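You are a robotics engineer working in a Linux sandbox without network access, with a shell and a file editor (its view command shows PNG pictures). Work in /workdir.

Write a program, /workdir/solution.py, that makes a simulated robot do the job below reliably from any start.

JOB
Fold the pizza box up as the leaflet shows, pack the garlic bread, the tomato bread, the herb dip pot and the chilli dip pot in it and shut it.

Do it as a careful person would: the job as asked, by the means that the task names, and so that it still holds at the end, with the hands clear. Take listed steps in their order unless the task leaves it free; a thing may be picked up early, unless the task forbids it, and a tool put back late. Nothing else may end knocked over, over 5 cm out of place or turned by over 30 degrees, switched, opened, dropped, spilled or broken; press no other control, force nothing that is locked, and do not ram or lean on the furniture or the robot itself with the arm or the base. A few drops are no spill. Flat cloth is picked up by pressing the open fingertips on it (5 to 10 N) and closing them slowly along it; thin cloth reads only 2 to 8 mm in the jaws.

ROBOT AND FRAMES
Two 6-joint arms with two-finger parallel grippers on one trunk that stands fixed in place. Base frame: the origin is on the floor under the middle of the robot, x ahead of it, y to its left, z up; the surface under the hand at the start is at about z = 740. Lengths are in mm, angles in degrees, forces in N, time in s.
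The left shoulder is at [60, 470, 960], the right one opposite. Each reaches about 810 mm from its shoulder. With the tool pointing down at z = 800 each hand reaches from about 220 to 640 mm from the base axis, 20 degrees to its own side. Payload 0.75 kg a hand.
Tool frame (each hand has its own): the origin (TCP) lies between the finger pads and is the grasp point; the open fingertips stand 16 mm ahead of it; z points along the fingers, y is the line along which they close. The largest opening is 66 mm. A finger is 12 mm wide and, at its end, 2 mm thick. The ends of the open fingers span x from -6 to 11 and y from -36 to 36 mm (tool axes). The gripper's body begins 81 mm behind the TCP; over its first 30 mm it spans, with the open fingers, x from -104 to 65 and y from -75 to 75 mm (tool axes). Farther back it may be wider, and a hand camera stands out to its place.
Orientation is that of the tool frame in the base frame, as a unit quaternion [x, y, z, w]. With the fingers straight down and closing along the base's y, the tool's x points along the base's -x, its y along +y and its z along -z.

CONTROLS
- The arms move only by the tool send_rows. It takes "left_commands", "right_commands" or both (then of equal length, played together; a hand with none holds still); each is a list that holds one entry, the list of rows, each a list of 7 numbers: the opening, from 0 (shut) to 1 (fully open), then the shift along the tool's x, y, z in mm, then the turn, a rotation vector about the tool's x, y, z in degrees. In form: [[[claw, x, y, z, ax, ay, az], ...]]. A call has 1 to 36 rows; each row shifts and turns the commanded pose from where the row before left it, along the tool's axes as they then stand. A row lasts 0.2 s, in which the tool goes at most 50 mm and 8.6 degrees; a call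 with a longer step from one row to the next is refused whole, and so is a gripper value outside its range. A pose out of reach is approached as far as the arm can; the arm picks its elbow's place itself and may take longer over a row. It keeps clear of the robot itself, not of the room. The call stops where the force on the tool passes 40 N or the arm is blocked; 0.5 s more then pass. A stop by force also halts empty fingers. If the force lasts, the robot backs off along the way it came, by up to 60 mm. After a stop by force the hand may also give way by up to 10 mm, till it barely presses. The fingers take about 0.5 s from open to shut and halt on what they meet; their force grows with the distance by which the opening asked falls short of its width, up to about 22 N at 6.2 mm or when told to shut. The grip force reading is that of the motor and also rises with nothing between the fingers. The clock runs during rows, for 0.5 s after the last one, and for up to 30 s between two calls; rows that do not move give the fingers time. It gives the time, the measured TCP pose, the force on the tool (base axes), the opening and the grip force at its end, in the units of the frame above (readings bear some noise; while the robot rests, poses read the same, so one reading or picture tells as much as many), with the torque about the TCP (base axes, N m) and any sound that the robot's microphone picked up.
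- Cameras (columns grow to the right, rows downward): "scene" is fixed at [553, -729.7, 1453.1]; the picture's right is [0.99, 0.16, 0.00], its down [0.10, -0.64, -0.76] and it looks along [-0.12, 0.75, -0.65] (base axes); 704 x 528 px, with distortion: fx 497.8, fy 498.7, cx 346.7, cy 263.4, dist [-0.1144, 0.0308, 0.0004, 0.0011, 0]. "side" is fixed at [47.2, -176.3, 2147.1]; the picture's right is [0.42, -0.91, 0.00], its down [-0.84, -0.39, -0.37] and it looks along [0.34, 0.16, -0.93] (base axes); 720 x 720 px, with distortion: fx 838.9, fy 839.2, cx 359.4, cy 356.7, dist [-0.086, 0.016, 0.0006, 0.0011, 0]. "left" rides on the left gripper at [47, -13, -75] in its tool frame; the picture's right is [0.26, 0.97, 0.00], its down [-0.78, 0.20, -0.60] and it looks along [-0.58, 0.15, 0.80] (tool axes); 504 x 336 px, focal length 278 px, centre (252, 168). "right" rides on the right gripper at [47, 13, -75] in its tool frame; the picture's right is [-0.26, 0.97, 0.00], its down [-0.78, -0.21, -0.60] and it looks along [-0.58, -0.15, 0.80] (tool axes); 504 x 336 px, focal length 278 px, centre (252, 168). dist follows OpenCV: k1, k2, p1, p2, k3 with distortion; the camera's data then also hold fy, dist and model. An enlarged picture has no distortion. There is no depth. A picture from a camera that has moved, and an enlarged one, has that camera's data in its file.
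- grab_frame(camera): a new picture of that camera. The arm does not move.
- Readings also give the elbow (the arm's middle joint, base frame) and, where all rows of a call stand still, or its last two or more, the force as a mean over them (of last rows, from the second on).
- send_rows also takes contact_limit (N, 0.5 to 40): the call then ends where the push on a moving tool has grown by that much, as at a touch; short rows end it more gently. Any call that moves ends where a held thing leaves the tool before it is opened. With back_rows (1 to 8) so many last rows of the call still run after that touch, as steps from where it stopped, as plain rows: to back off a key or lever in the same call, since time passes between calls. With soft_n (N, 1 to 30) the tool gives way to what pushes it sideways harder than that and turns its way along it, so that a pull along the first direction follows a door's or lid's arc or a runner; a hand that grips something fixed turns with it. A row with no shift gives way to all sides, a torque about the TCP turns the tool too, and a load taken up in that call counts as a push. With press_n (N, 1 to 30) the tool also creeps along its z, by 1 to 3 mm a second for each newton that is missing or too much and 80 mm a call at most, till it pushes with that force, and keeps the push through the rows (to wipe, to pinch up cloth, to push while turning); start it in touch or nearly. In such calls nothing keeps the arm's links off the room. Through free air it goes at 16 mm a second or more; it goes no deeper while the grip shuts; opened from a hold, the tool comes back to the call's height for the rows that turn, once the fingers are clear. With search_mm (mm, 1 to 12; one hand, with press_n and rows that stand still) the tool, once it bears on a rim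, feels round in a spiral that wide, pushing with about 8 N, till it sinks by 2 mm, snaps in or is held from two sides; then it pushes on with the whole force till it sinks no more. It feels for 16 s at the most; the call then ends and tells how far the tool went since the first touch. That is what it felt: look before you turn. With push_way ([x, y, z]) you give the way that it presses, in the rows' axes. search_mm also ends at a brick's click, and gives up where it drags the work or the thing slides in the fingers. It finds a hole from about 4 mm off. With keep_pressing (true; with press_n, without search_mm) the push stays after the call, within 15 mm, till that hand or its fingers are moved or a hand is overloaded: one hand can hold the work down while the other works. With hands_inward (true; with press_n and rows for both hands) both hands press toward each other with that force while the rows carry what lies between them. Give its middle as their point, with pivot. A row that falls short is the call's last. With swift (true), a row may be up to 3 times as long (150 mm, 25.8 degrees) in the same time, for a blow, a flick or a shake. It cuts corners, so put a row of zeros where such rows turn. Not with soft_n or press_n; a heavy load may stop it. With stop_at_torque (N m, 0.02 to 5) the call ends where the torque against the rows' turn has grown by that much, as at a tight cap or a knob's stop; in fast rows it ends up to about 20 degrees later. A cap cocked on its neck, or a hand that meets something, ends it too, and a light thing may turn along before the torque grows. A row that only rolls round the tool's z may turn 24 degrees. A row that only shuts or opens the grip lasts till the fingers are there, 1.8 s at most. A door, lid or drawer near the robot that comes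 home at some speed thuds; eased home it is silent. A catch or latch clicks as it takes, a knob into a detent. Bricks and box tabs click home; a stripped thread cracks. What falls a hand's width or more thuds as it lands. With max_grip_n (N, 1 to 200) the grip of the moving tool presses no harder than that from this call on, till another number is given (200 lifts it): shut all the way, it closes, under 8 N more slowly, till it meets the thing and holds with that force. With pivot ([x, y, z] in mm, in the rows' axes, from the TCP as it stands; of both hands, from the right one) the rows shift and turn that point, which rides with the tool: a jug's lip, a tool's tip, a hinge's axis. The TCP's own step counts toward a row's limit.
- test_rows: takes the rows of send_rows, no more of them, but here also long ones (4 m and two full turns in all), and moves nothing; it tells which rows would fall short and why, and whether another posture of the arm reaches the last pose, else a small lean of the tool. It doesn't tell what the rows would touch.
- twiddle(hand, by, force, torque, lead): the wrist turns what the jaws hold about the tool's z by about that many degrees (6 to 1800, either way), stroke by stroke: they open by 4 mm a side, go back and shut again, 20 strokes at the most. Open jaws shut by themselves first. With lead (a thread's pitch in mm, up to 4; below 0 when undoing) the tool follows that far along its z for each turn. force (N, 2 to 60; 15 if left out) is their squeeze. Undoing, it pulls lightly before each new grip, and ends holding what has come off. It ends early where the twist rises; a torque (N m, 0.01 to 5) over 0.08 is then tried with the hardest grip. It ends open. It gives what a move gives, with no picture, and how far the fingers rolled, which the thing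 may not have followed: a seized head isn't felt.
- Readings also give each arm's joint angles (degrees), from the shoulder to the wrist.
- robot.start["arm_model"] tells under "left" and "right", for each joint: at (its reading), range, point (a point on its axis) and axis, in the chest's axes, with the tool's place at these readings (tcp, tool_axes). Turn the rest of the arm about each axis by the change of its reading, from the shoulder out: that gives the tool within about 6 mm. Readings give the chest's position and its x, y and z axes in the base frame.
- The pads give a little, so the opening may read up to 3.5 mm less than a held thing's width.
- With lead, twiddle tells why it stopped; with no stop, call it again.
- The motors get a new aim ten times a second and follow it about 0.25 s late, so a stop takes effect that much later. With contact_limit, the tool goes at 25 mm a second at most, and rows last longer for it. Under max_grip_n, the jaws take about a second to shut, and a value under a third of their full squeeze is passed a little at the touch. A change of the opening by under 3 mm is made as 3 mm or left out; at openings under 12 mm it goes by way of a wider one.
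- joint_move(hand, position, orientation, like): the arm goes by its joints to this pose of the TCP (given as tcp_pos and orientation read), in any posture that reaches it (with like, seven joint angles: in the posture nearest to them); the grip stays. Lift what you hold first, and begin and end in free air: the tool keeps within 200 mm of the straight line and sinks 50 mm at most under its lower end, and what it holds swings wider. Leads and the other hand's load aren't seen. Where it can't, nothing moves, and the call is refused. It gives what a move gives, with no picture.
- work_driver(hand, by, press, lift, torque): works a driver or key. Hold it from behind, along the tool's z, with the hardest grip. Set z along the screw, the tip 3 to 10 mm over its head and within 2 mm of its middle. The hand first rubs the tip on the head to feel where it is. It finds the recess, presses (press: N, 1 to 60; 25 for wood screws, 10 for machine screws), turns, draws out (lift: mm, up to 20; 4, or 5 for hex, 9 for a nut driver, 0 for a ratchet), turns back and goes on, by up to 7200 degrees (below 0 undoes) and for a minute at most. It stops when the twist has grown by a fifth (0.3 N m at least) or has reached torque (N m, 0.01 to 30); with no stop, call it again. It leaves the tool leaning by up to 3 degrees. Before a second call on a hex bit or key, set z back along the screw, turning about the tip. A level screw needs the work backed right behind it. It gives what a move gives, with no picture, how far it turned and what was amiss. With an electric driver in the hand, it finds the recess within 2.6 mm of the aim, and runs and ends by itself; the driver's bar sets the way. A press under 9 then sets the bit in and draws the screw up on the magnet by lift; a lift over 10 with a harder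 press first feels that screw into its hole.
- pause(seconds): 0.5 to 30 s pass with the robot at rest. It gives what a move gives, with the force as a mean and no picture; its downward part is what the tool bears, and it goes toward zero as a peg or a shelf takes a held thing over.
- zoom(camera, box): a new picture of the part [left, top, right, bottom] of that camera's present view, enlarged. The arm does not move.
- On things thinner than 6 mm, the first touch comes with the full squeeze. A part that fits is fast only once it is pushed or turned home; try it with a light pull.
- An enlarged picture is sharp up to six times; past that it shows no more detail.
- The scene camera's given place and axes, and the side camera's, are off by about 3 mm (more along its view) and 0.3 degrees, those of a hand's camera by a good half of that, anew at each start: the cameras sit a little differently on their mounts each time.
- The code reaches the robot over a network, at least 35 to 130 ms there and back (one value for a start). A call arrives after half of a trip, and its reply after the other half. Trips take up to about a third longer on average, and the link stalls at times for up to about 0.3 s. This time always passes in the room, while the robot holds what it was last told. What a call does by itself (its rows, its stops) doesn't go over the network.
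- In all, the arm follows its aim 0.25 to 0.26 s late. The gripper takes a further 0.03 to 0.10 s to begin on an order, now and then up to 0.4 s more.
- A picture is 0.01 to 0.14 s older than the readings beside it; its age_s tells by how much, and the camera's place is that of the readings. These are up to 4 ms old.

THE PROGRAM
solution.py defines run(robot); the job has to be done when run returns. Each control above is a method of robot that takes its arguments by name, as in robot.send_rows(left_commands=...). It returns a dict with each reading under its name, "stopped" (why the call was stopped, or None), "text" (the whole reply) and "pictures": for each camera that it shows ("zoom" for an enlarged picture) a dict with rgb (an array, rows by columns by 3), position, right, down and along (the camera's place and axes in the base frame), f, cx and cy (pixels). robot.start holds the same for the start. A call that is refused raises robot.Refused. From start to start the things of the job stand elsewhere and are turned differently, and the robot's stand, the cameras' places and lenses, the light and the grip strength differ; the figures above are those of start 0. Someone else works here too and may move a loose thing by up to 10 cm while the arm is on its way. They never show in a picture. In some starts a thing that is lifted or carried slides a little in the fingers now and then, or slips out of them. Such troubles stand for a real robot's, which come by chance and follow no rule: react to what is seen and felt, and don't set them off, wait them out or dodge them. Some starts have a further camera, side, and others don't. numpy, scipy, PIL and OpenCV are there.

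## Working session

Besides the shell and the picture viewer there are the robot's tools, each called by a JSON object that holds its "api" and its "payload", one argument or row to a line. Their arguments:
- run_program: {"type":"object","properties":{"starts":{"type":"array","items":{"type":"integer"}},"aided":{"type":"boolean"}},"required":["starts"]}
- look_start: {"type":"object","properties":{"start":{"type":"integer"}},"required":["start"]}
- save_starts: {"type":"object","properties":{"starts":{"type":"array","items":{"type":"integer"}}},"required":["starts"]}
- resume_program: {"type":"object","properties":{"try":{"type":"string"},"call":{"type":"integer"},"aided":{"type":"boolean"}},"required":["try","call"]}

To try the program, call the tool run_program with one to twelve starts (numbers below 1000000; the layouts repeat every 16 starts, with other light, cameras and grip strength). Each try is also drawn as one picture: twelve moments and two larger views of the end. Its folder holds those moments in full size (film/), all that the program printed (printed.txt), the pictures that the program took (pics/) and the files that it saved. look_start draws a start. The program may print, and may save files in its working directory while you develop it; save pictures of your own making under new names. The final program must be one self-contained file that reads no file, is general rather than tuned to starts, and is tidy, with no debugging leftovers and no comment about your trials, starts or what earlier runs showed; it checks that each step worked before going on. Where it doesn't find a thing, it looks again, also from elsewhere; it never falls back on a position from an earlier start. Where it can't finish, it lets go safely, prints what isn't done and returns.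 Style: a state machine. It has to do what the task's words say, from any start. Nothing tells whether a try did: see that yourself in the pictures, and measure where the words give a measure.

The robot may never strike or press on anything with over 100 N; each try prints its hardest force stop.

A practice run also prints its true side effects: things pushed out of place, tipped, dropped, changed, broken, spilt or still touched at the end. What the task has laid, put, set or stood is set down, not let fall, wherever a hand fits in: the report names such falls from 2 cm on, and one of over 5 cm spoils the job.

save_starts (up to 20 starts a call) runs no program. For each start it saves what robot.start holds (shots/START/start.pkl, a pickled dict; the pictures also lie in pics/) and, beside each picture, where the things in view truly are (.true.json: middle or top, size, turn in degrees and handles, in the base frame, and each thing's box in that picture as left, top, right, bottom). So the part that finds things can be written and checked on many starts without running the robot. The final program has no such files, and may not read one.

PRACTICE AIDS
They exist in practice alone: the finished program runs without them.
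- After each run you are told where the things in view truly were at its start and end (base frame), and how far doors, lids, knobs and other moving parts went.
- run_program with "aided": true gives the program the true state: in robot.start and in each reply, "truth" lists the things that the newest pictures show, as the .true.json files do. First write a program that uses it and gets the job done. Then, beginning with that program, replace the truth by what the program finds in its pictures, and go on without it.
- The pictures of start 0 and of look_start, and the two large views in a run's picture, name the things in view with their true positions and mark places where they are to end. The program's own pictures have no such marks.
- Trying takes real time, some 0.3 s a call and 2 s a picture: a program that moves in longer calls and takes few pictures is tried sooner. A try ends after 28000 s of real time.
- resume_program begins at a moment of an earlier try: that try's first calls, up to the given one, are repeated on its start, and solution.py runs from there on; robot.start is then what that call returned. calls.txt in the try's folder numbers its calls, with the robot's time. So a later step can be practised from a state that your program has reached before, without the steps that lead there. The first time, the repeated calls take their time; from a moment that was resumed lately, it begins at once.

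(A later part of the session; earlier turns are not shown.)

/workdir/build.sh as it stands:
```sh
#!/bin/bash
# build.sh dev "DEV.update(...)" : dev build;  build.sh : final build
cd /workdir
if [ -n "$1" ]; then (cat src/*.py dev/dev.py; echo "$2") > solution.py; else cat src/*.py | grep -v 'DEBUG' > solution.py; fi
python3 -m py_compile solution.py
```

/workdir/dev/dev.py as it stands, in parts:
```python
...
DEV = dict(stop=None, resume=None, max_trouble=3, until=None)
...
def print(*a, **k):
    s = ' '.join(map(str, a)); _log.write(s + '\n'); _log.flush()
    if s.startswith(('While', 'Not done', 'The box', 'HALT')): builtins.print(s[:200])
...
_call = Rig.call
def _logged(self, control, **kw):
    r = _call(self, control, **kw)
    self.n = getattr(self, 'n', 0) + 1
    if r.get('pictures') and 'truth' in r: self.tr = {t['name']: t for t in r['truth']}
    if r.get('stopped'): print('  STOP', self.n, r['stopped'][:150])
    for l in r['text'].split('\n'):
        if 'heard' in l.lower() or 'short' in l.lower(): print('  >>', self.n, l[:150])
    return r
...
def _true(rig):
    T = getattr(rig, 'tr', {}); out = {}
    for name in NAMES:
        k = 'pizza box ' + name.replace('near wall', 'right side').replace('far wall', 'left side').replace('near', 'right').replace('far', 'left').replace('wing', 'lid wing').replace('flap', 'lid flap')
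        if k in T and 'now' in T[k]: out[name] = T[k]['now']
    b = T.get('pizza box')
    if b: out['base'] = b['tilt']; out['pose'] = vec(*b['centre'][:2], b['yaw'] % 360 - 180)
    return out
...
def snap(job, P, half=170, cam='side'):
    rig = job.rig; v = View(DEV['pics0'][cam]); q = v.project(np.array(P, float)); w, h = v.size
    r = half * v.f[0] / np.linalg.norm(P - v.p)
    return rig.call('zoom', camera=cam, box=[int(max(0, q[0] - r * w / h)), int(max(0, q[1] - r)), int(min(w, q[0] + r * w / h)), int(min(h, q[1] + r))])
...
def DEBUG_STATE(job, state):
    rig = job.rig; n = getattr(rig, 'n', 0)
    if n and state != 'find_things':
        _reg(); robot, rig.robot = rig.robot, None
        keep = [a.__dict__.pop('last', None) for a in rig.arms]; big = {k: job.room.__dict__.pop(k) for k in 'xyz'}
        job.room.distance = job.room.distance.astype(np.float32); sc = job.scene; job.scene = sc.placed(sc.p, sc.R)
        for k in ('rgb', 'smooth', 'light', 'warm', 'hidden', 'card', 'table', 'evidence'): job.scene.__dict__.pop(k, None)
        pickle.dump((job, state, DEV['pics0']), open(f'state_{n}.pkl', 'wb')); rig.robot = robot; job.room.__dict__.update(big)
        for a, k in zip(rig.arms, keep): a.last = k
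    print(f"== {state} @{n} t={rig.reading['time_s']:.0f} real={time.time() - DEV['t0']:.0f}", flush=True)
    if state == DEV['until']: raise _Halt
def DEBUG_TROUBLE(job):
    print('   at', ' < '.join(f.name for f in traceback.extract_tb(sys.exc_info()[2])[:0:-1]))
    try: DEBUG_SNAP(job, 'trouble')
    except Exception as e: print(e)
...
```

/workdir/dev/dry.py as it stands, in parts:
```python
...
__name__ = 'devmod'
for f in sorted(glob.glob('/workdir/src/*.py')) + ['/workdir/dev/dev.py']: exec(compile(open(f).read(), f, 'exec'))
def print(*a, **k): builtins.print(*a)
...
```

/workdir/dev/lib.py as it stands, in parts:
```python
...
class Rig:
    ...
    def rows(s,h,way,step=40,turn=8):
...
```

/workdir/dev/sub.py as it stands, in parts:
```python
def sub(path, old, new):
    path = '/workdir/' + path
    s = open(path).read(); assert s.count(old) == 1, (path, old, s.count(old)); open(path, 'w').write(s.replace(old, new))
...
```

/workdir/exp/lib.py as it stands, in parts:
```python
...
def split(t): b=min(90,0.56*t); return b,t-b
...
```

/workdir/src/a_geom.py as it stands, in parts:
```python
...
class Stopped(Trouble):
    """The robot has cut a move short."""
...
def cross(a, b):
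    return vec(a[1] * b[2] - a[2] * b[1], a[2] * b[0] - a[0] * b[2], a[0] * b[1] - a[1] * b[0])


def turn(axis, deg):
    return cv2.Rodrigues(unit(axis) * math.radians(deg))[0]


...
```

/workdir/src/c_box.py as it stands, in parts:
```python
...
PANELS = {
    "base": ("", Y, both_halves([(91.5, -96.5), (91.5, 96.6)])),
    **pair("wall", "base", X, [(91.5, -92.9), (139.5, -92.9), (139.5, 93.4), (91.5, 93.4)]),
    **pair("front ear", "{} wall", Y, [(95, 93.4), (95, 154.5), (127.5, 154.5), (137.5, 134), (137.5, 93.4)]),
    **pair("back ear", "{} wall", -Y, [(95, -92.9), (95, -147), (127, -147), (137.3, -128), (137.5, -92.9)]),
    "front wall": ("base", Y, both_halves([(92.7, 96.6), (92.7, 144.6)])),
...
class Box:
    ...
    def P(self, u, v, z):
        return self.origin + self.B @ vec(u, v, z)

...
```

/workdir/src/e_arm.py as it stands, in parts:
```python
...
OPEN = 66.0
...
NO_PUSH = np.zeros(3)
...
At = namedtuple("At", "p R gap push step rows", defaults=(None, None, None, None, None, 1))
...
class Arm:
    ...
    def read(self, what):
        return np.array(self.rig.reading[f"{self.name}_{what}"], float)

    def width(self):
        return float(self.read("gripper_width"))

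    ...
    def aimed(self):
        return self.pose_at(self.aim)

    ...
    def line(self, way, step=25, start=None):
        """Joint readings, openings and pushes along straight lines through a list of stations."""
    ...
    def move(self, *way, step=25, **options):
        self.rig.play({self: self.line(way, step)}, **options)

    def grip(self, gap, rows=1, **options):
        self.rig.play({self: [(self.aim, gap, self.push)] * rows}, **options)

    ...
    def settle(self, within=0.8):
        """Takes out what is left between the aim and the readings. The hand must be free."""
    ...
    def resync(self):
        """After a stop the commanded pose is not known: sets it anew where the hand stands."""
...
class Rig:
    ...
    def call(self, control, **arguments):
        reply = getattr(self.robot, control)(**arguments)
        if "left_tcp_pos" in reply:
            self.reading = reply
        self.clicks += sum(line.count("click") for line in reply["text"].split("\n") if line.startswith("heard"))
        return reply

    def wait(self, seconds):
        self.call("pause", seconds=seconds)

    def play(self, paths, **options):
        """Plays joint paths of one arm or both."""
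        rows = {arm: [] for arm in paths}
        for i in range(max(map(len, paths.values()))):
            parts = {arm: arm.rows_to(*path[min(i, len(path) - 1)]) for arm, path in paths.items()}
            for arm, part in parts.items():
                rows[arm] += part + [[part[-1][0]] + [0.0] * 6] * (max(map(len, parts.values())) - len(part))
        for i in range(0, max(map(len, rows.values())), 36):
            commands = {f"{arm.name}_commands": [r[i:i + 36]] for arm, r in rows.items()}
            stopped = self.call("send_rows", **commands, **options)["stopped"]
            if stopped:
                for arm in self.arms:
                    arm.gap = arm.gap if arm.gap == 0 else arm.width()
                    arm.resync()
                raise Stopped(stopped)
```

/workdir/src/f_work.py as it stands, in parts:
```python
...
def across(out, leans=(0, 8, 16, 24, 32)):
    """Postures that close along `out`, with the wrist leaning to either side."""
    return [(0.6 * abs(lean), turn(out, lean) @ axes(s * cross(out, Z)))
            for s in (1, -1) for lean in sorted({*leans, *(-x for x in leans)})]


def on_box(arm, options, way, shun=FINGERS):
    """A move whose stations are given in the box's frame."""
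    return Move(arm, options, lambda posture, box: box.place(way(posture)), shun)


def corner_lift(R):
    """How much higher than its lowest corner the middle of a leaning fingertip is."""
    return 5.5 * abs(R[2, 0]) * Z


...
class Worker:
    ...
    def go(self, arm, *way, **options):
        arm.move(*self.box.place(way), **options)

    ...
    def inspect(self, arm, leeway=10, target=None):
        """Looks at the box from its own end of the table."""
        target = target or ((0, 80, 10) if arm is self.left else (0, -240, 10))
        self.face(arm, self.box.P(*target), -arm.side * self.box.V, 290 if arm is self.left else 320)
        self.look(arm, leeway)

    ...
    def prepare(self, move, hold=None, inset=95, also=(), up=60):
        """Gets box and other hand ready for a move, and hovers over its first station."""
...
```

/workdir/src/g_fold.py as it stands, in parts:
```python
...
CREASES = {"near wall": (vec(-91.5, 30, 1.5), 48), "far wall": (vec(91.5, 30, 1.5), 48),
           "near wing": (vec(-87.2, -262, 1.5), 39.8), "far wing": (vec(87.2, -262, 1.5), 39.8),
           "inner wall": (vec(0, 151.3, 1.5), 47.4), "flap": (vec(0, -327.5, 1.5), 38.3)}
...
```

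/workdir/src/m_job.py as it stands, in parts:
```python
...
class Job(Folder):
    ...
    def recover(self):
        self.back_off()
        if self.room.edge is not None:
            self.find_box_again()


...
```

```bash
cd /workdir && cat src/c_box.py src/d_room.py; ls runs | tail -12
```

```text
# ------------------------------------------------------------------- the box

def both_halves(half):
    return half + [(-u, v) for u, v in reversed(half)]


def pair(name, parent, out, outline):
    """A panel on the far side of the box and its twin on the near side."""
    return {f"{side} {name}": (parent.format(side), vec(s * out[0], out[1], 0), [(s * u, v) for u, v in outline])
            for side, s in SIDES.items()}


SIDES = {"near": -1, "far": 1}
CARD = 3.0
# Each panel's parent, its way out from the crease, and its outline, which begins on that crease.
# Base and back wall both have their angle taken from the table, as the base can tip about their crease.
# In the flat blank, u runs across it to the far side and v along it from the lid to the front wall.
PANELS = {
    "base": ("", Y, both_halves([(91.5, -96.5), (91.5, 96.6)])),
    **pair("wall", "base", X, [(91.5, -92.9), (139.5, -92.9), (139.5, 93.4), (91.5, 93.4)]),
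    **pair("front ear", "{} wall", Y, [(95, 93.4), (95, 154.5), (127.5, 154.5), (137.5, 134), (137.5, 93.4)]),
    **pair("back ear", "{} wall", -Y, [(95, -92.9), (95, -147), (127, -147), (137.3, -128), (137.5, -92.9)]),
    "front wall": ("base", Y, both_halves([(92.7, 96.6), (92.7, 144.6)])),
    "wall top": ("front wall", Y, both_halves([(88.5, 144.6), (88.5, 151.5)])),
    "inner wall": ("wall top", Y, both_halves([(88.3, 151.5), (85.3, 198.7), (69, 198.7), (65, 201.7),
                                               (35.5, 201.7), (32, 198.7)])),
    "back wall": ("", -Y, both_halves([(91.4, -96.5), (91.4, -144.5)])),
    "lid": ("back wall", -Y, both_halves([(87.2, -144.5), (87.2, -327.5)])),
    **pair("wing", "lid", X, [(87.2, -150), (94, -151), (100, -154.5), (110, -164.5), (118.7, -177),
                              (127, -193.5), (127, -303.5), (87.2, -320)]),
    "flap": ("lid", -Y, both_halves([(82, -327.5), (70, -365.8)])),
}
NAMES = list(PANELS)
OUTLINES = [np.array([(u, v, CARD / 2) for u, v in outline]) for _, _, outline in PANELS.values()]
LEAST_ANGLE = vec(*(-33 if name == "lid" or "ear" in name else 0 for name in NAMES))
MAP_CORNER = vec(-150, -380)


def study_panels():
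    """Points along all outlines (panel, place, way along, way out), a map of the flat blank,
    and for each panel the creases that move it."""
    edges, flat = [], np.full((1200, 600), 255, np.uint8)
    moved_by = np.zeros((len(NAMES), len(NAMES)))
    for k, (outline, (parent, _, _)) in enumerate(zip(OUTLINES, PANELS.values())):
        cv2.fillPoly(flat, [np.round((outline[:, :2] - MAP_CORNER) * 2).astype(np.int32)], k)
        sense = np.sign(np.cross(outline, np.roll(outline, -1, 0))[:, 2].sum())
        for a, b in zip(outline, np.roll(outline, -1, 0)):
            length = np.linalg.norm(b - a)
            for t in (np.arange(length // 6) + 0.5) / max(length // 6, 1):
                edges.append((k, a + t * (b - a), unit(b - a), sense * cross(unit(b - a), Z)))
        if parent:
            moved_by[k] = moved_by[NAMES.index(parent)]
        moved_by[k, k] = 1
    return (*map(np.array, zip(*edges)), flat, moved_by)


EDGE_PANEL, EDGE_PLACE, EDGE_ALONG, EDGE_OUT, FLAT_MAP, MOVED_BY = study_panels()
Edges = namedtuple("Edges", "index P q n outer")


class Box:
    """The box on the table: x and y of its base, its turn, and the angle of each crease."""

    def __init__(self, state):
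        self.state = np.array(state, float)
        self.origin, self.yaw = vec(*self.state[:2], TABLE), self.state[2]
        self.B = rz(math.radians(self.yaw))
        self.U, self.V = self.B[:, 0], self.B[:, 1]
        self._frames = None

    @staticmethod
    def flat(x, y, yaw):
        return Box(np.r_[x, y, yaw, np.zeros(len(NAMES))])

    def __getitem__(self, name):
        return self.state[3 + NAMES.index(name)]

    def folded(self, angles):
        state = self.state.copy()
        for name, angle in angles.items():
            state[3 + NAMES.index(name)] = angle
        return Box(state)

    def at(self, x, y, yaw):
        return Box(np.r_[x, y, yaw, self.state[3:]])

    def place(self, stations):
        """Takes stations from the box's frame (u, v, height) into the room."""
        return [s._replace(p=None if s.p is None else self.origin + self.B @ s.p,
                           R=None if s.R is None else self.B @ s.R,
                           push=None if s.push is None else self.B @ s.push) for s in stations]

    def P(self, u, v, z):
        return self.origin + self.B @ vec(u, v, z)

    def frames(self):
        """Each panel's turn and shift from the flat blank into the room."""
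        if self._frames is None:
            frames = {"": (self.B, self.origin)}
            for (name, (parent, out, _)), outline, angle in zip(PANELS.items(), OUTLINES, self.state[3:]):
                R, t = frames[parent]
                folded = R @ turn(cross(out, Z), angle)
                frames[name] = folded, t + (R - folded) @ outline[0]
            self._frames = [np.array([frames[name][i] for name in NAMES]) for i in (0, 1)]
        return self._frames

    def polygons(self):
        return [outline @ R.T + t for outline, R, t in zip(OUTLINES, *self.frames())]

    def points(self):
        Rs, ts = self.frames()
        return np.einsum("nij,nj->ni", Rs[EDGE_PANEL], EDGE_PLACE) + ts[EDGE_PANEL]

    def surface(self):
        """The points of the outlines, and some across the lid."""
        P = self.points()
        lid = P[EDGE_PANEL == NAMES.index("lid")][::4]
        return np.concatenate([P[::2]] + [lid.mean(0) + k * (lid - lid.mean(0)) for k in (0.25, 0.62)])

    def first_hit(self, eye, P):
        """Which panel each ray from the eye through P meets first (-1: none), and how far beyond P."""
        Rs, ts = self.frames()
        start, way = np.einsum("kij,ki->kj", Rs, eye - ts), (P - eye) @ Rs
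        t = (CARD / 2 - start[:, 2:]) / (way[..., 2] + 1e-9)
        cell = np.clip((start[:, None, :2] + t[..., None] * way[..., :2] - MAP_CORNER) * 2 + 0.5, 0, [599, 1199])
        cell = cell.astype(int)
        t[(FLAT_MAP[cell[..., 1], cell[..., 0]] != np.arange(len(NAMES))[:, None]) | (t <= 0)] = np.inf
        nearest = t.min(0)
        return np.where(nearest < np.inf, t.argmin(0), -1), (nearest - 1) * np.linalg.norm(P - eye, axis=1)

    def edges(self, view):
        """The edge points that a view should show: outer ones with no card behind them, and inner ones."""
        (Rs, ts), P = self.frames(), self.points()
        q = view.project(P)
        index = np.flatnonzero(np.all((q > 3) & (q < view.size - 3), 1) & (view.depth(P) > 30))
        P, R = P[index], Rs[EDGE_PANEL[index]]
        along, out = (np.einsum("nij,nj->ni", R, way[index]) for way in (EDGE_ALONG, EDGE_OUT))
        across = np.cross(P - view.p, along)
        sideways = np.linalg.norm(across, axis=1)
        across *= (np.sign((across * out).sum(1)) / (sideways + 1e-9))[:, None]
        behind, beyond = self.first_hit(view.p, P + across * (2 + view.depth(P) / view.f[0] * 1.5)[:, None])
        normal = Rs[behind][:, :, 2]
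        slanted = np.abs((normal * R[:, :, 2]).sum(1)) < 0.8
        apart = np.abs(((P - ts[behind]) * normal).sum(1) - CARD / 2) > 4
        seen = (self.first_hit(view.p, P + 0.5 * out)[1] > -4) & (sideways > 0.25 * view.depth(P))
        seen &= (behind < 0) | (apart & (beyond > 0)) | (slanted & (beyond > -6))
        outer = behind < 0
        P = P + across * (outer * CARD / 2 * np.abs((across * R[:, :, 2]).sum(1)))[:, None]
        return Edges(index[seen], P[seen], *view.normals(P[seen], along[seen], across[seen]), outer[seen])

    def gradients(self, index, P, g):
        """How g . P changes with each number of the state, for points of the outlines."""
        Rs, ts = self.frames()
        creases = np.array([R @ outline[0] + t for outline, R, t in zip(OUTLINES, Rs, ts)])
        ways = np.array([R @ cross(PANELS[name][1], Z) for name, R in zip(NAMES, Rs)])
        swing = (np.cross(P, g) @ ways.T - g @ np.cross(ways, creases).T) * MOVED_BY[EDGE_PANEL[index]]
        return np.c_[g[:, :2], np.radians(np.cross(P - self.origin, g)[:, 2]), np.radians(swing)]


# ------------------------------------------------- finding the box in pictures

Sighting = namedtuple("Sighting", "box spread share count")


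def find_edges(view, edges, reach):
    """How far from where it is expected each edge lies in the picture, and which are found."""
    offset, found = steepest(*falls(view.warm, view.hidden, edges.q, edges.n, reach), 22)
    found &= np.nan_to_num(sample(view.card, edges.q + (offset[:, None] + 2.5) * edges.n), nan=1) < 0.5
    s, fall = falls(view.light, view.hidden, edges.q, edges.n, min(reach, 4))
    inner_offset, inner_found = steepest(s, np.abs(fall), 0.08)
    return np.where(edges.outer, offset, inner_offset), np.where(edges.outer, found, inner_found & (reach < 7))


def cover_score(views, box):
    """How much card, and how little table, the box would cover."""
    polygons = box.polygons()
    return sum(4 * view.evidence[view.mask(polygons, 0.5) > 0].sum() for view in views)


def edge_score(views, box):
    """How well the pictures show the edges that the box would have."""
    score = 0
    for view in views:
        edges = box.edges(view)
        fall = np.abs(falls(view.light, view.hidden, edges.q, edges.n, 1.5)[1]).max(1)
        width = np.minimum(view.f[0] / view.depth(edges.P), 1.5) * (sample(view.hidden, edges.q, 0, 1) == 0)
        score += 25 * ((np.clip((fall - 0.04) / 0.1, 0, 1) - 0.4) * width).sum()
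    return score


def climb(score, x, steps, first, last):
    """Pattern search for the highest score, with steps that shrink from `first` to `last` times."""
    best, size = score(x), first
    while size >= last:
        tried = [x + sign * size * step for step in steps for sign in (1, -1)]
        scores = [score(y) for y in tried]
        if max(scores) > best + 1e-6:
            best, x = max(scores), tried[np.argmax(scores)]
        else:
            size /= 2
    return x


def slide_to_fit(views, box, leeway):
    """Shifts and turns the box, by about `leeway` mm, to where it covers the most card."""
    def score(x):
        away = (x - box.state[:3]) * [1, 1, 3] / leeway
        return cover_score(views, box.at(*x)) - 40 * away @ away

    turns = [np.r_[box.U[:2] * v * 0.006, 0.35] for v in (0, -120, -250)]
    return box.at(*climb(score, box.state[:3], [X, Y, *turns], max(leeway / 2, 3), 1.5))


def swing_to_fit(views, box, name, expected, spread):
    """Sets one crease to the angle that suits the pictures best."""
    tried = np.arange(LEAST_ANGLE[NAMES.index(name)], expected + 2.5 * spread + 1, 3.0)
    boxes = [box.folded({name: angle}) for angle in tried]
    scores = [cover_score(views, b) + edge_score(views, b) for b in boxes]
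    return boxes[np.argmax(scores - 25 * np.minimum(((tried - expected) / spread)**2, 6))]


def fit_edges(views, box, prior, spread):
    """Fits the whole state, and a small shift of each camera, to the edges in the pictures."""
    size = len(prior)
    x = np.r_[box.state, np.zeros(3 * len(views))]
    mean = np.r_[prior, x[size:]]
    firmness = 1 / np.concatenate([spread] + [view.doubt for view in views])**2
    for reach in (7, 5, 4, 3, 2.5):
        box, rows, misses, trust, expected, good = Box(x[:size]), [], [], [], 0, 0
        for k, view in enumerate(views):
            mine = slice(size + 3 * k, size + 3 * k + 3)
            view = view.placed(view.p + x[mine], view.R)
            edges = box.edges(view)
            offset, found = find_edges(view, edges, reach)
            g = np.column_stack([((view.project(edges.P + e) - edges.q) * edges.n).sum(1) for e in (X, Y, Z)])
            J = np.zeros((len(g), len(x)))
            J[:, :size], J[:, mine] = box.gradients(edges.index, edges.P, g), -g
            pixels = np.linalg.norm(g, axis=1)
            rows.append(J[found])
            misses.append(offset[found])
            trust.append(1 / (0.6 + (np.where(edges.outer, 1.0, 3.0) * pixels)**2)[found])
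            clear = edges.outer & (sum(sample(view.hidden, edges.q + s * edges.n, 0, 1) for s in (-3, 3)) == 0)
            expected += clear.sum()
            good += (clear & found & (np.abs(offset) < 1.5 + 0.5 * pixels)).sum()
        J, miss, trust, step = np.concatenate(rows), np.concatenate(misses), np.concatenate(trust), 0 * x
        for _ in range(5):
            w = trust / (1 + (2.5 * (miss - J @ step) / reach)**2)**2
            information = J.T @ (J * w[:, None]) + np.diag(firmness)
            step = np.linalg.solve(information, J.T @ (w * miss) + firmness * (mean - x))
        x = x + step
    x[3:size] = np.maximum(x[3:size], LEAST_ANGLE)
    return Sighting(Box(x[:size]), np.sqrt(np.diag(np.linalg.inv(information)))[:size], good / max(expected, 1), good)


def track(views, box, leeway, changed):
    """Finds the box near where it was. `changed` gives creases with their likely angle and its spread."""
    spread = np.r_[leeway, leeway, leeway / 3, np.where(box.state[3:] == 0, 0.01, 3.0)]
    for name, (_, doubt) in changed.items():
        spread[3 + NAMES.index(name)] = doubt
    guess = box = box.folded({name: angle for name, (angle, _) in changed.items()})
    if leeway > 3:
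        box = slide_to_fit(views, box, leeway)
    for _ in range(min(len(changed), 2)):
        box = box.at(*fit_edges(views, box, np.r_[guess.state[:3], box.state[3:]], spread).box.state[:3])
        for name, (angle, doubt) in changed.items():
            box = swing_to_fit(views, box, name, angle, doubt)
    if changed:
        box = slide_to_fit(views, box, 3)
    seen = fit_edges(views, box, np.r_[guess.state[:3], box.state[3:]], spread)
    return seen._replace(box=Box(np.where(spread < 0.1, guess.state, seen.box.state)))


def search_near(views, box):
    """Tries the box as it is folded at all places and turns not too far from where it was."""
    tried = [box.state[:3] + (x, y, yaw) for x in range(-120, 121, 20) for y in range(-120, 121, 20)
             for yaw in range(-30, 31, 10)]
    return box.at(*max(tried, key=lambda x: cover_score(views, box.at(*x))))


def search_blank(views):
    """Tries the flat blank's shape all over the table."""
    corner, shape, mm = vec(-100, -750), (280, 400), 4.0
    evidence = sum(view.from_above(view.card - view.table, corner, shape, mm, TABLE) for view in views)
    best = (-np.inf, None)
    for yaw in range(-180, 180, 3):
        inner = np.zeros((201, 201), np.uint8)
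        for polygon in Box.flat(0, 0, yaw).polygons():
            cv2.fillPoly(inner, [np.round(polygon[:, 1::-1] / mm + 100).astype(np.int32)], 1)
        rim = cv2.dilate(inner, np.ones((13, 13))) - inner
        border = inner - cv2.erode(inner, np.ones((13, 13)))
        kernel = inner / inner.sum() + border / border.sum() - 1.5 * rim / rim.sum()
        score = cv2.filter2D(evidence, -1, kernel.astype(np.float32), borderType=cv2.BORDER_CONSTANT)
        at = np.unravel_index(np.argmax(score), shape)
        if score[at] > best[0]:
            best = (score[at], Box.flat(*(corner + mm * np.array(at)), yaw))
    return best[1]


# ------------------------------------------------------ the things to be packed

# Length, width and height, and the place in the box.
THINGS = {"garlic bread": (vec(89, 48, 20), (35, 28)), "tomato bread": (vec(89, 48, 20), (-35, 28)),
          "herb dip pot": (vec(53, 53, 22), (35, -49)), "chilli dip pot": (vec(53, 53, 22), (-35, -49))}


class Thing(namedtuple("Thing", "name x y yaw score")):
    """A bread or a pot where it was seen. A bread's length lies along `yaw`."""

    @property
    def is_bread(self):
        return "bread" in self.name

    @property
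    def p(self):
        return vec(self.x, self.y, TABLE)

    def ring(self, z, scale=1.0):
        a = np.linspace(0, 2 * math.pi, 28, endpoint=False)
        round_ = np.column_stack([np.cos(a), np.sin(a), 0 * a])
        shape = np.sign(round_) * np.abs(round_)**(0.75 if self.is_bread else 1) * THINGS[self.name][0] / 2
        return self.p + z * Z + scale * shape @ rz(math.radians(self.yaw)).T


def strange(view, box):
    """Up to 1 where a picture shows something that is neither table nor card, -1 on those, 0 on the robot."""
    chroma = np.log((view.smooth[..., ::2] + 8) / (view.smooth[..., 1:2] + 8))
    coloured = np.maximum(view.card, (chroma < -0.12).all(-1))
    pale = np.clip((view.smooth.min(-1) - 130) / 60, 0, 1)
    result = np.maximum(coloured, 0.7 * pale) * (1 - view.table) - view.table
    on_box = cv2.dilate(view.mask(box.polygons()), np.ones((5, 5))) > 0
    if (on_box & (view.card > 0.5)).sum() > 200:
        plain = on_box & (view.card > 0.5)
        off = chroma - np.median(chroma[plain], 0)
        deeper, other = off @ [0.8, -0.6], off @ [0.6, 0.8]
        lit = view.light > np.median(view.light[plain]) - 0.25
        odd = np.maximum(np.maximum(np.abs(other) / 0.09, -deeper / 0.18), deeper / np.where(lit, 0.16, 0.4))
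        result = np.where(on_box, np.clip(3 * (odd - 1), -1, 1) * (1 - view.table) * (1 - view.hidden), result)
    return result.astype(np.float32)


def search_thing(views, box, name, around, reach, taken):
    """The best match for a thing's shape within `reach` of a place, other than the things `taken`."""
    mm, n = 3.0, int(reach / 3) + 24
    corner, shape = around[:2] - n * mm, (2 * n + 1, 2 * n + 1)
    maps = [strange(view, box) for view in views]
    tops = np.array([view.from_above(m, corner, shape, mm, TABLE + 20) for view, m in zip(views, maps)])
    evidence = (tops.sum(0) / np.maximum(np.abs(tops).sum(0), 0.7)).astype(np.float32)
    places = corner + mm * np.indices(shape).transpose(1, 2, 0)
    allowed = np.linalg.norm(places - around[:2], axis=-1) <= reach
    for other in taken:
        allowed &= np.linalg.norm(places - other.p[:2], axis=-1) > 42
    best = Thing(name, *around[:2], 0, -1)
    for yaw in range(0, 180, 10) if best.is_bread else [0]:
        inner = np.zeros((47, 47), np.uint8)
        cv2.fillPoly(inner, [np.round(Thing(name, 0, 0, yaw, 0).ring(0)[:, 1::-1] / mm + 23).astype(np.int32)], 1)
        rim = cv2.dilate(inner, cv2.getStructuringElement(cv2.MORPH_ELLIPSE, (11, 11))) - inner
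        kernel = (inner / inner.sum() - rim / rim.sum()).astype(np.float32) / 2
        score = np.where(allowed, cv2.filter2D(evidence, -1, kernel, borderType=cv2.BORDER_CONSTANT), -1)
        at = np.unravel_index(np.argmax(score), shape)
        if score[at] > best.score:
            best = Thing(name, *places[at], yaw, score[at])

    def covered(x):
        thing, total = best._replace(x=x[0], y=x[1], yaw=x[2]), 0
        body = np.r_[thing.ring(THINGS[name][0][2], 0.97), thing.ring(2, 0.97 if thing.is_bread else 0.82)]
        for view, m in zip(views, maps):
            if view.depth(body).min() > 20:
                mask = np.zeros(m.shape, np.uint8)
                cv2.fillConvexPoly(mask, cv2.convexHull(((view.project(body) - 0.5) * 16).astype(np.int32)), 1, shift=4)
                total += m[mask > 0].sum()
        return total - 0.5 * ((x - best[1:4])**2).sum()

    return Thing(name, *climb(covered, vec(*best[1:4]), [X, Y, 2 * Z][:2 + best.is_bread], 4, 0.5), best.score)


def redness(views, thing):
    """How much more red than green the top of a thing looks."""
    values = []
    for view in views:
        q = view.project(np.concatenate([thing.ring(20, scale) for scale in (0.3, 0.55, 0.8)]))
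        red, green = (sample(view.smooth[..., c], q) + 8 for c in (0, 1))
        values += np.log(red / green)[(sample(view.hidden, q, 0, 1) == 0) & (sample(view.table, q) < 0.5)].tolist()
    return np.mean(values) if values else 0.0


# ------------------------------------------------------------------ the room

class Room:
    """What stands in the hands' way. A place is free once the table has been seen through it."""

    CORNER, SHAPE, CELL = vec(100, -700, TABLE), (80, 140, 42), 10.0

    def __init__(self):
        self.x, self.y, self.z = self.CORNER[:, None, None, None] + self.CELL * np.indices(self.SHAPE)
        self.free = np.zeros(self.SHAPE, bool)
        self.blue = np.zeros(self.SHAPE[:2], bool)
        self.things = {}
        self.edge = None
        self.set_solid((self.x > 590 + 0.35 * (self.z - TABLE)) | (self.y < -340))

    def set_solid(self, solid):
        """Only at the back of the table does anything stand as high as the hands travel."""
        solid = solid & ((self.z < TABLE + 160) | (self.x > 570))
        robot = (self.x < 185) & (self.z < 905)
        self.distance = distance_transform_edt(~(solid | robot)) * self.CELL - self.CELL / 2

    def carve(self, view, box):
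        through = cv2.erode(np.maximum(view.table, view.card * view.mask(box.polygons())), np.ones((3, 3)))
        self.blue |= view.from_above(view.table, self.CORNER, self.SHAPE[:2], self.CELL, TABLE) > 0.9
        for k, z in enumerate(self.z[0, 0]):
            if z < view.p[2] - 30:
                self.free[..., k] |= view.from_above(through, self.CORNER, self.SHAPE[:2], self.CELL, z) > 0.9

    def build(self):
        """What is not free and stands on the table is solid. It may lean away from the robot."""
        rows = self.blue.sum(0) > 8
        self.edge = np.percentile(self.x[self.blue.argmax(0), 0, 0][rows], 25) - self.CELL / 2
        floor = ~self.free[..., 0] & (self.x[..., 0] > self.edge + 25)
        for thing in self.things.values():
            floor &= np.hypot(self.x[..., 0] - thing.x, self.y[..., 0] - thing.y) > THINGS[thing.name][0][0] / 2 + 28
        solid = np.zeros(self.SHAPE, bool)
        solid[..., 0] = cv2.morphologyEx(floor.astype(np.uint8), cv2.MORPH_OPEN, np.ones((3, 3)))
        for k in range(1, self.SHAPE[2]):
            solid[..., k] = ~self.free[..., k] & (solid[..., k - 1] | np.roll(solid[..., k - 1], k % 2, 0))
        self.set_solid(solid)

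    def clearance(self, P, radii=0.0, but=None):
        """The least distance of some balls from what stands in the room, but for one of the things."""
        least = (map_coordinates(self.distance, ((P - self.CORNER) / self.CELL).T, order=1, mode="nearest") - radii).min()
        for thing in self.things.values():
            if thing.name != but and np.abs(P - thing.p).max(1).min() < 130:
                least = min(least, (cdist(P, thing.ring(12, 0.8)).min(1) - radii).min() - 8)
        return least


072_start0
072_start3
072_start6
073_start3
074_start0
075_start0
076_start3
077_start3
078_start3
079_start3
080_start3
081_start3
```

```bash
cd /workdir && R=$(ls -d runs/081* | head -1); echo $R; ls $R | head -30; cat $R/log.txt | cut -c1-260; tail -n +60 $R/calls.txt | cut -c1-220 | head -70
```

```text
runs/081_start3
calls.txt
film
film.png
log.txt
look_0062.pkl
look_0080.pkl
look_0082.pkl
look_0086.pkl
look_0094.pkl
look_0096.pkl
look_0112.pkl
look_0114.pkl
look_0136.pkl
look_0138.pkl
look_0144.pkl
look_0146.pkl
look_0152.pkl
look_0154.pkl
look_0160.pkl
look_0163.pkl
look_0182.pkl
look_0185.pkl
look_0191.pkl
look_0194.pkl
look_0212.pkl
look_0215.pkl
look_0221.pkl
look_0224.pkl
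look_0242.pkl
pics
   posture left 11 0
  look 62 l 0.94/49 [487.6 183.7   4.1] err [2.6 1.7 0.1] 
PRY near wall 9 17 0 [np.float64(0.64), np.float64(0.47), np.float64(0.4), np.float64(-0.73)] grip w60.2 f6.9 5.5s | 10:w58.1 a0 F18 | 22:w35.0 a0 F11 | held:w0.0 a0 F5 | up:w65.8 a1 F-3 | shift [-14.6  -0.7   0.9]
  look 80 l 0.97/204 [474.9 185.9   4.5] err [ 1.9  2.9 -0.5] nW 1/1
slide [474.9 185.9   4.5] to [420. 185.   0.]
  look 82 l 0.98/55 [474.6 185.9   4.6] err [ 1.6  2.9 -0.4] 
   posture right 11 5
  look 86 r 1.00/59 [474.9 186.2   4.7] err [ 1.9  3.2 -0.3] 
  look 94 l 0.97/209 [426.5 183.8   0.2] err [2.5 2.8 0.2] 
  look 96 l 0.99/76 [427.6 182.3   0.3] err [3.6 1.3 0.3] 
  STOP 107 stopped (left hand): the force on the tool passed its limit at 40 N (the readings are from after the stop); the commanded pose is now the measured one
PRY far wall 9 21 0 [np.float64(0.69), np.float64(0.76), np.float64(0.71), np.float64(-0.73)] grip w62.6 f5.3 5.6s | 10:w49.0 a0 F29 | held:w29.4 a0 F4 | up:w65.8 a0 F-3 | shift [-4.6 -3.3  0.7]
  look 112 l 0.97/195 [425.4 182.    0.7] err [ 2.4  3.  -0.3] fW 0
  look 114 l 0.93/42 [425.6 182.2   0.9] err [ 2.6  3.2 -0.1] 
PRY inner wall 7 17 0 [np.float64(-0.02), np.float64(-0.03), np.float64(-0.04), np.float64(-0.07), np.float64(-0.01), np.float64(-0.06), np.float64(0.01)] grip w0.0 f0.1 4.5s | 10:w0.0 a-0 F2 | held:w0.0 a-0 F1 | up:w65.8 a-0 F-3 | shift [-2.6 -3.2  0.1]
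  look 136 l 0.97/197 [425.8 181.8   0.7] err [ 2.8  2.8 -0.3] IW 2/-0
slide [425.8 181.8   0.7] to [375. 140.   0.]
  look 138 l 0.98/119 [425.5 183.3   0.7] err [ 2.5  4.3 -0.3] 
  look 144 l 0.98/188 [424.4 181.3   0.7] err [ 1.4  2.3 -0.3] 
slide [424.4 181.3   0.7] to [375. 140.   0.]
  look 146 l 0.97/117 [426.1 181.2   0.9] err [ 3.1  2.2 -0.1] 
  look 152 l 0.98/189 [425.1 182.    0.7] err [ 2.1  3.  -0.3] 
slide [425.1 182.    0.7] to [375. 140.   0.]
  look 154 l 0.97/116 [426.2 180.9   0.8] err [ 3.2  1.9 -0.2] 
  look 160 l 0.98/187 [425.6 181.7   0.7] err [ 2.6  2.7 -0.3] 
   posture right 7 10
  look 163 r 0.97/62 [424.9 181.8   0.7] err [ 1.9  2.8 -0.3] 
PRY flap 7 17 0 [np.float64(0.48), np.float64(0.55), np.float64(0.41), np.float64(-0.07), np.float64(-0.74)] grip w61.9 f4.8 5.5s | 10:w50.4 a0 F16 | held:w13.6 a0 F14 | up:w66.1 a0 F-3 | shift [  0.1 -11.8   0.3]
  look 182 r 0.97/215 [428.6 172.5   0.1] err [ 3.6  2.5 -0.9] flap 4/0
slide [428.6 172.5   0.1] to [395. 140.   0.]
  look 185 l 0.97/115 [427.1 173.    0.4] err [ 2.1  3.  -0.6] 
  look 191 l 0.98/183 [426.9 173.    0.4] err [ 1.9  3.  -0.6] 
   posture right 9 5
  look 194 r 1.00/38 [427.1 173.    0.2] err [ 2.1  3.  -0.8] 
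PRY near wing 9 17 0 [np.float64(0.83), np.float64(0.58), np.float64(0.6), np.float64(-0.33)] grip w61.2 f9.3 5.5s | 10:w49.0 a0 F16 | held:w12.6 a0 F14 | up:w65.8 a1 F-3 | shift [-8.1 -4.  -0.2]
  look 212 r 0.97/217 [420.7 171.1  -0.4] err [ 1.7  2.1 -0.4] nWg 4/1
slide [420.7 171.1  -0.4] to [375. 155.   0.]
  look 215 l 0.97/116 [420.6 171.8  -0.5] err [ 1.6  2.8 -0.5] 
  look 221 l 0.98/205 [421.  172.   -0.5] err [ 2.   3.  -0.5] 
   posture right 6 5
  look 224 r 0.93/122 [421.3 173.1  -0.5] err [ 2.3  4.1 -0.5] 
PRY far wing 9 21 0 [np.float64(0.61), np.float64(0.65), np.float64(0.54), np.float64(-0.8)] grip w59.8 f6.0 5.6s | 10:w45.5 a2 F26 | held:w10.8 a2 F24 | up:w66.1 a2 F-3 | shift [ 2.7 -4.1  0.5]
  look 242 r 0.97/224 [426.1 170.8  -0.4] err [ 2.1  1.8 -0.4] fWg 1/2
HALT
60 114.8 s send_rows
61 118.9 s send_rows
62 118.9 s grab_frame
63 119.8 s send_rows
64 120.9 s send_rows
65 121.7 s send_rows
66 123.3 s send_rows
67 124.0 s send_rows
68 124.8 s send_rows
69 125.6 s send_rows
70 131.1 s send_rows
71 132.4 s send_rows
72 132.5 s zoom
73 133.8 s send_rows
74 133.8 s zoom
75 136.4 s pause
76 136.5 s zoom
77 139.6 s send_rows
78 139.7 s zoom
79 146.1 s send_rows
80 146.1 s grab_frame
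81 148.8 s send_rows
82 148.8 s grab_frame
83 149.7 s send_rows
84 151.8 s send_rows
85 158.4 s send_rows
86 158.5 s grab_frame
87 159.8 s send_rows
88 162.0 s send_rows
89 166.5 s send_rows
90 168.3 s send_rows
91 170.1 s send_rows
92 176.8 s send_rows
93 179.0 s send_rows
94 179.1 s grab_frame
95 181.7 s send_rows
96 181.8 s grab_frame
97 182.6 s send_rows
98 183.8 s send_rows
99 184.5 s send_rows
100 186.1 s send_rows
101 186.8 s send_rows
102 187.6 s send_rows
103 188.3 s send_rows
104 193.9 s send_rows
105 195.2 s send_rows
106 195.3 s zoom
107 197.2 s pause
108 197.3 s zoom
109 200.3 s send_rows
110 200.4 s zoom
111 202.8 s send_rows
112 202.8 s grab_frame
113 206.8 s send_rows
114 206.8 s grab_frame
115 207.6 s send_rows
116 208.8 s send_rows
117 209.6 s send_rows
118 210.3 s send_rows
119 211.2 s send_rows
120 212.8 s send_rows
121 213.5 s send_rows
122 214.4 s send_rows
123 215.1 s send_rows
124 216.1 s send_rows
125 216.8 s send_rows
126 217.8 s send_rows
127 218.6 s send_rows
128 223.1 s send_rows
129 224.1 s send_rows
```

```bash
cd /workdir && cat dev/sub.py && python3 - <<'E'
exec(open('dev/sub.py').read())
sub('src/e_arm.py', '''        self.clicks += sum(line.count("click") for line in reply["text"].split("\\n") if line.startswith("heard"))
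        return reply
''', '''        self.clicks += sum(line.count("click") for line in reply["text"].split("\\n") if line.startswith("heard"))
        if reply.get("stopped") and control != "joint_move":
            for arm in self.arms:
                arm.gap = arm.gap if arm.gap == 0 else arm.width()
                arm.resync()
            raise Stopped(reply["stopped"])
        return reply
''')
sub('src/e_arm.py', '''            commands = {f"{arm.name}_commands": [r[i:i + 36]] for arm, r in rows.items()}
            stopped = self.call("send_rows", **commands, **options)["stopped"]
            if stopped:
                for arm in self.arms:
                    arm.gap = arm.gap if arm.gap == 0 else arm.width()
                    arm.resync()
                raise Stopped(stopped)
''', '''            self.call("send_rows", **{f"{arm.name}_commands": [r[i:i + 36]] for arm, r in rows.items()}, **options)
''')
sub('dev/dev.py', '''    r = _call(self, control, **kw)
    self.n = getattr(self, 'n', 0) + 1
    if r.get('pictures') and 'truth' in r: self.tr = {t['name']: t for t in r['truth']}
    if r.get('stopped'): print('  STOP', self.n, r['stopped'][:150])
''', '''    self.n = n = getattr(self, 'n', 0) + 1
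    try: r = _call(self, control, **kw)
    except Stopped as e:
        print('  STOP', n, control, str(e)[:110]); raise
    except self.robot.Refused as e:
        self.n -= 1; print('  REFUSED', n, control, str(e)[:150]); raise
    if r.get('pictures') and 'truth' in r: self.tr = {t['name']: t for t in r['truth']}
    if r.get('stopped'): print('  STOP', self.n, r['stopped'][:150])
''')
E
cat > exp/x3.py <<'E'
def pry_x(job, arm, name, hold, N, P, rolls=(8, 18, 24, 30, 37, 44)):
    (crease, length), out = CREASES[name], PANELS[name][1]
    def lever(R, roll, width):
        T = turn(cross(out, Z), roll)
        return At(crease + (length - 61.5) * out + 1.5 * Z + corner_lift(R) + T @ out * width / 2, T @ R)
    R = job.prepare(on_box(arm, across(out), lambda R: [lever(R, -2.6, OPEN), lever(R, 22, 58), lever(R, 44, 40)]), hold)
    start = lever(R, -4, OPEN)
    job.go(arm, At(start.p + 7 * Z, start.R)); arm.settle()
    job.go(arm, At(start.p + 1.5 * Z, step=4), At(push=-P * Z))
    Ms = []
    for roll in np.arange(-3.4, 0.5, 0.6):
        Ms.append(float(round(arm.read('wrist_torque') @ job.box.B @ cross(out, Z), 2)))
        if Ms[-1] < -0.3: break
        job.go(arm, lever(R, roll, OPEN))
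    job.unsure[name] = (20, 10); o = []
    def st(tag):
        snap(job, job.box.P(*crease), 120, 'side'); T = _true(job.rig)
        if name not in T: snap(job, job.box.P(*crease), 120, 'scene'); T = _true(job.rig)
        F = arm.read('contact_force')
        o.append(f"{tag}:w{arm.width():.1f} a{T.get(name, -99):.0f} F{F[2]:.0f}" + (f" tip{T['base']:.0f}" if T.get('base', 0) > 1 else ''))
    with suppress(Stopped):
        arm.grip(0, max_grip_n=N); o.append(f"grip w{arm.width()} f{arm.read('finger_force')}")
        for roll in rolls:
            job.go(arm, lever(R, roll, arm.width())._replace(push=-P * Z)); st(roll)
            if arm.width() < 51: break
    p, T = arm.aimed(); arm.gap = arm.width() + 1
    arm.move(At(rows=2), At(push=NO_PUSH, rows=4), At(p - 25 * T[:, 2], rows=3), At(p - 25 * T[:, 2] + 45 * Z, gap=OPEN), max_grip_n=200)
    st('up'); o.append(f"shift {_true(job.rig)['pose'] - job.box.state[:3]}")
    print('PRY', name, N, P, Ms, ' | '.join(o))
    job.inspect(arm, 25)
def ex(job):
    for arm, name in ((job.left, 'near wall'), (job.left, 'far wall'), (job.left, 'inner wall'), (job.right, 'flap'), (job.right, 'near wing'), (job.right, 'far wing')):
        try: pry_x(job, arm, name, None, 12, 20)
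        except Trouble as e: print('T', e); job.recover()
E
cat >> /tmp/xhead.py <<'E'
E
python3 - <<'E'
exec(open('/workdir/dev/sub.py').read())
sub('/workdir/dev/dev.py', '''    if state == DEV['until']: raise _Halt
''', '''    if state == DEV['until']:
        if 'then' in DEV: DEV['then'](job)
        raise _Halt
''')
E
./build.sh dev "$(cat exp/x3.py)
DEV.update(then=ex, until='raise_walls')"
```

```text
def sub(path, old, new):
    path = '/workdir/' + path
    s = open(path).read(); assert s.count(old) == 1, (path, old, s.count(old)); open(path, 'w').write(s.replace(old, new))
def between(path, a, b, new):
    path = '/workdir/' + path
    s = open(path).read(); i = s.index(a); j = s.index(b, i) if b else len(s); open(path, 'w').write(s[:i] + new + s[j:])Traceback (most recent call last):
  File "<stdin>", line 2, in <module>
  File "<string>", line 3, in sub
FileNotFoundError: [Errno 2] No such file or directory: '/workdir//workdir/dev/dev.py'
```

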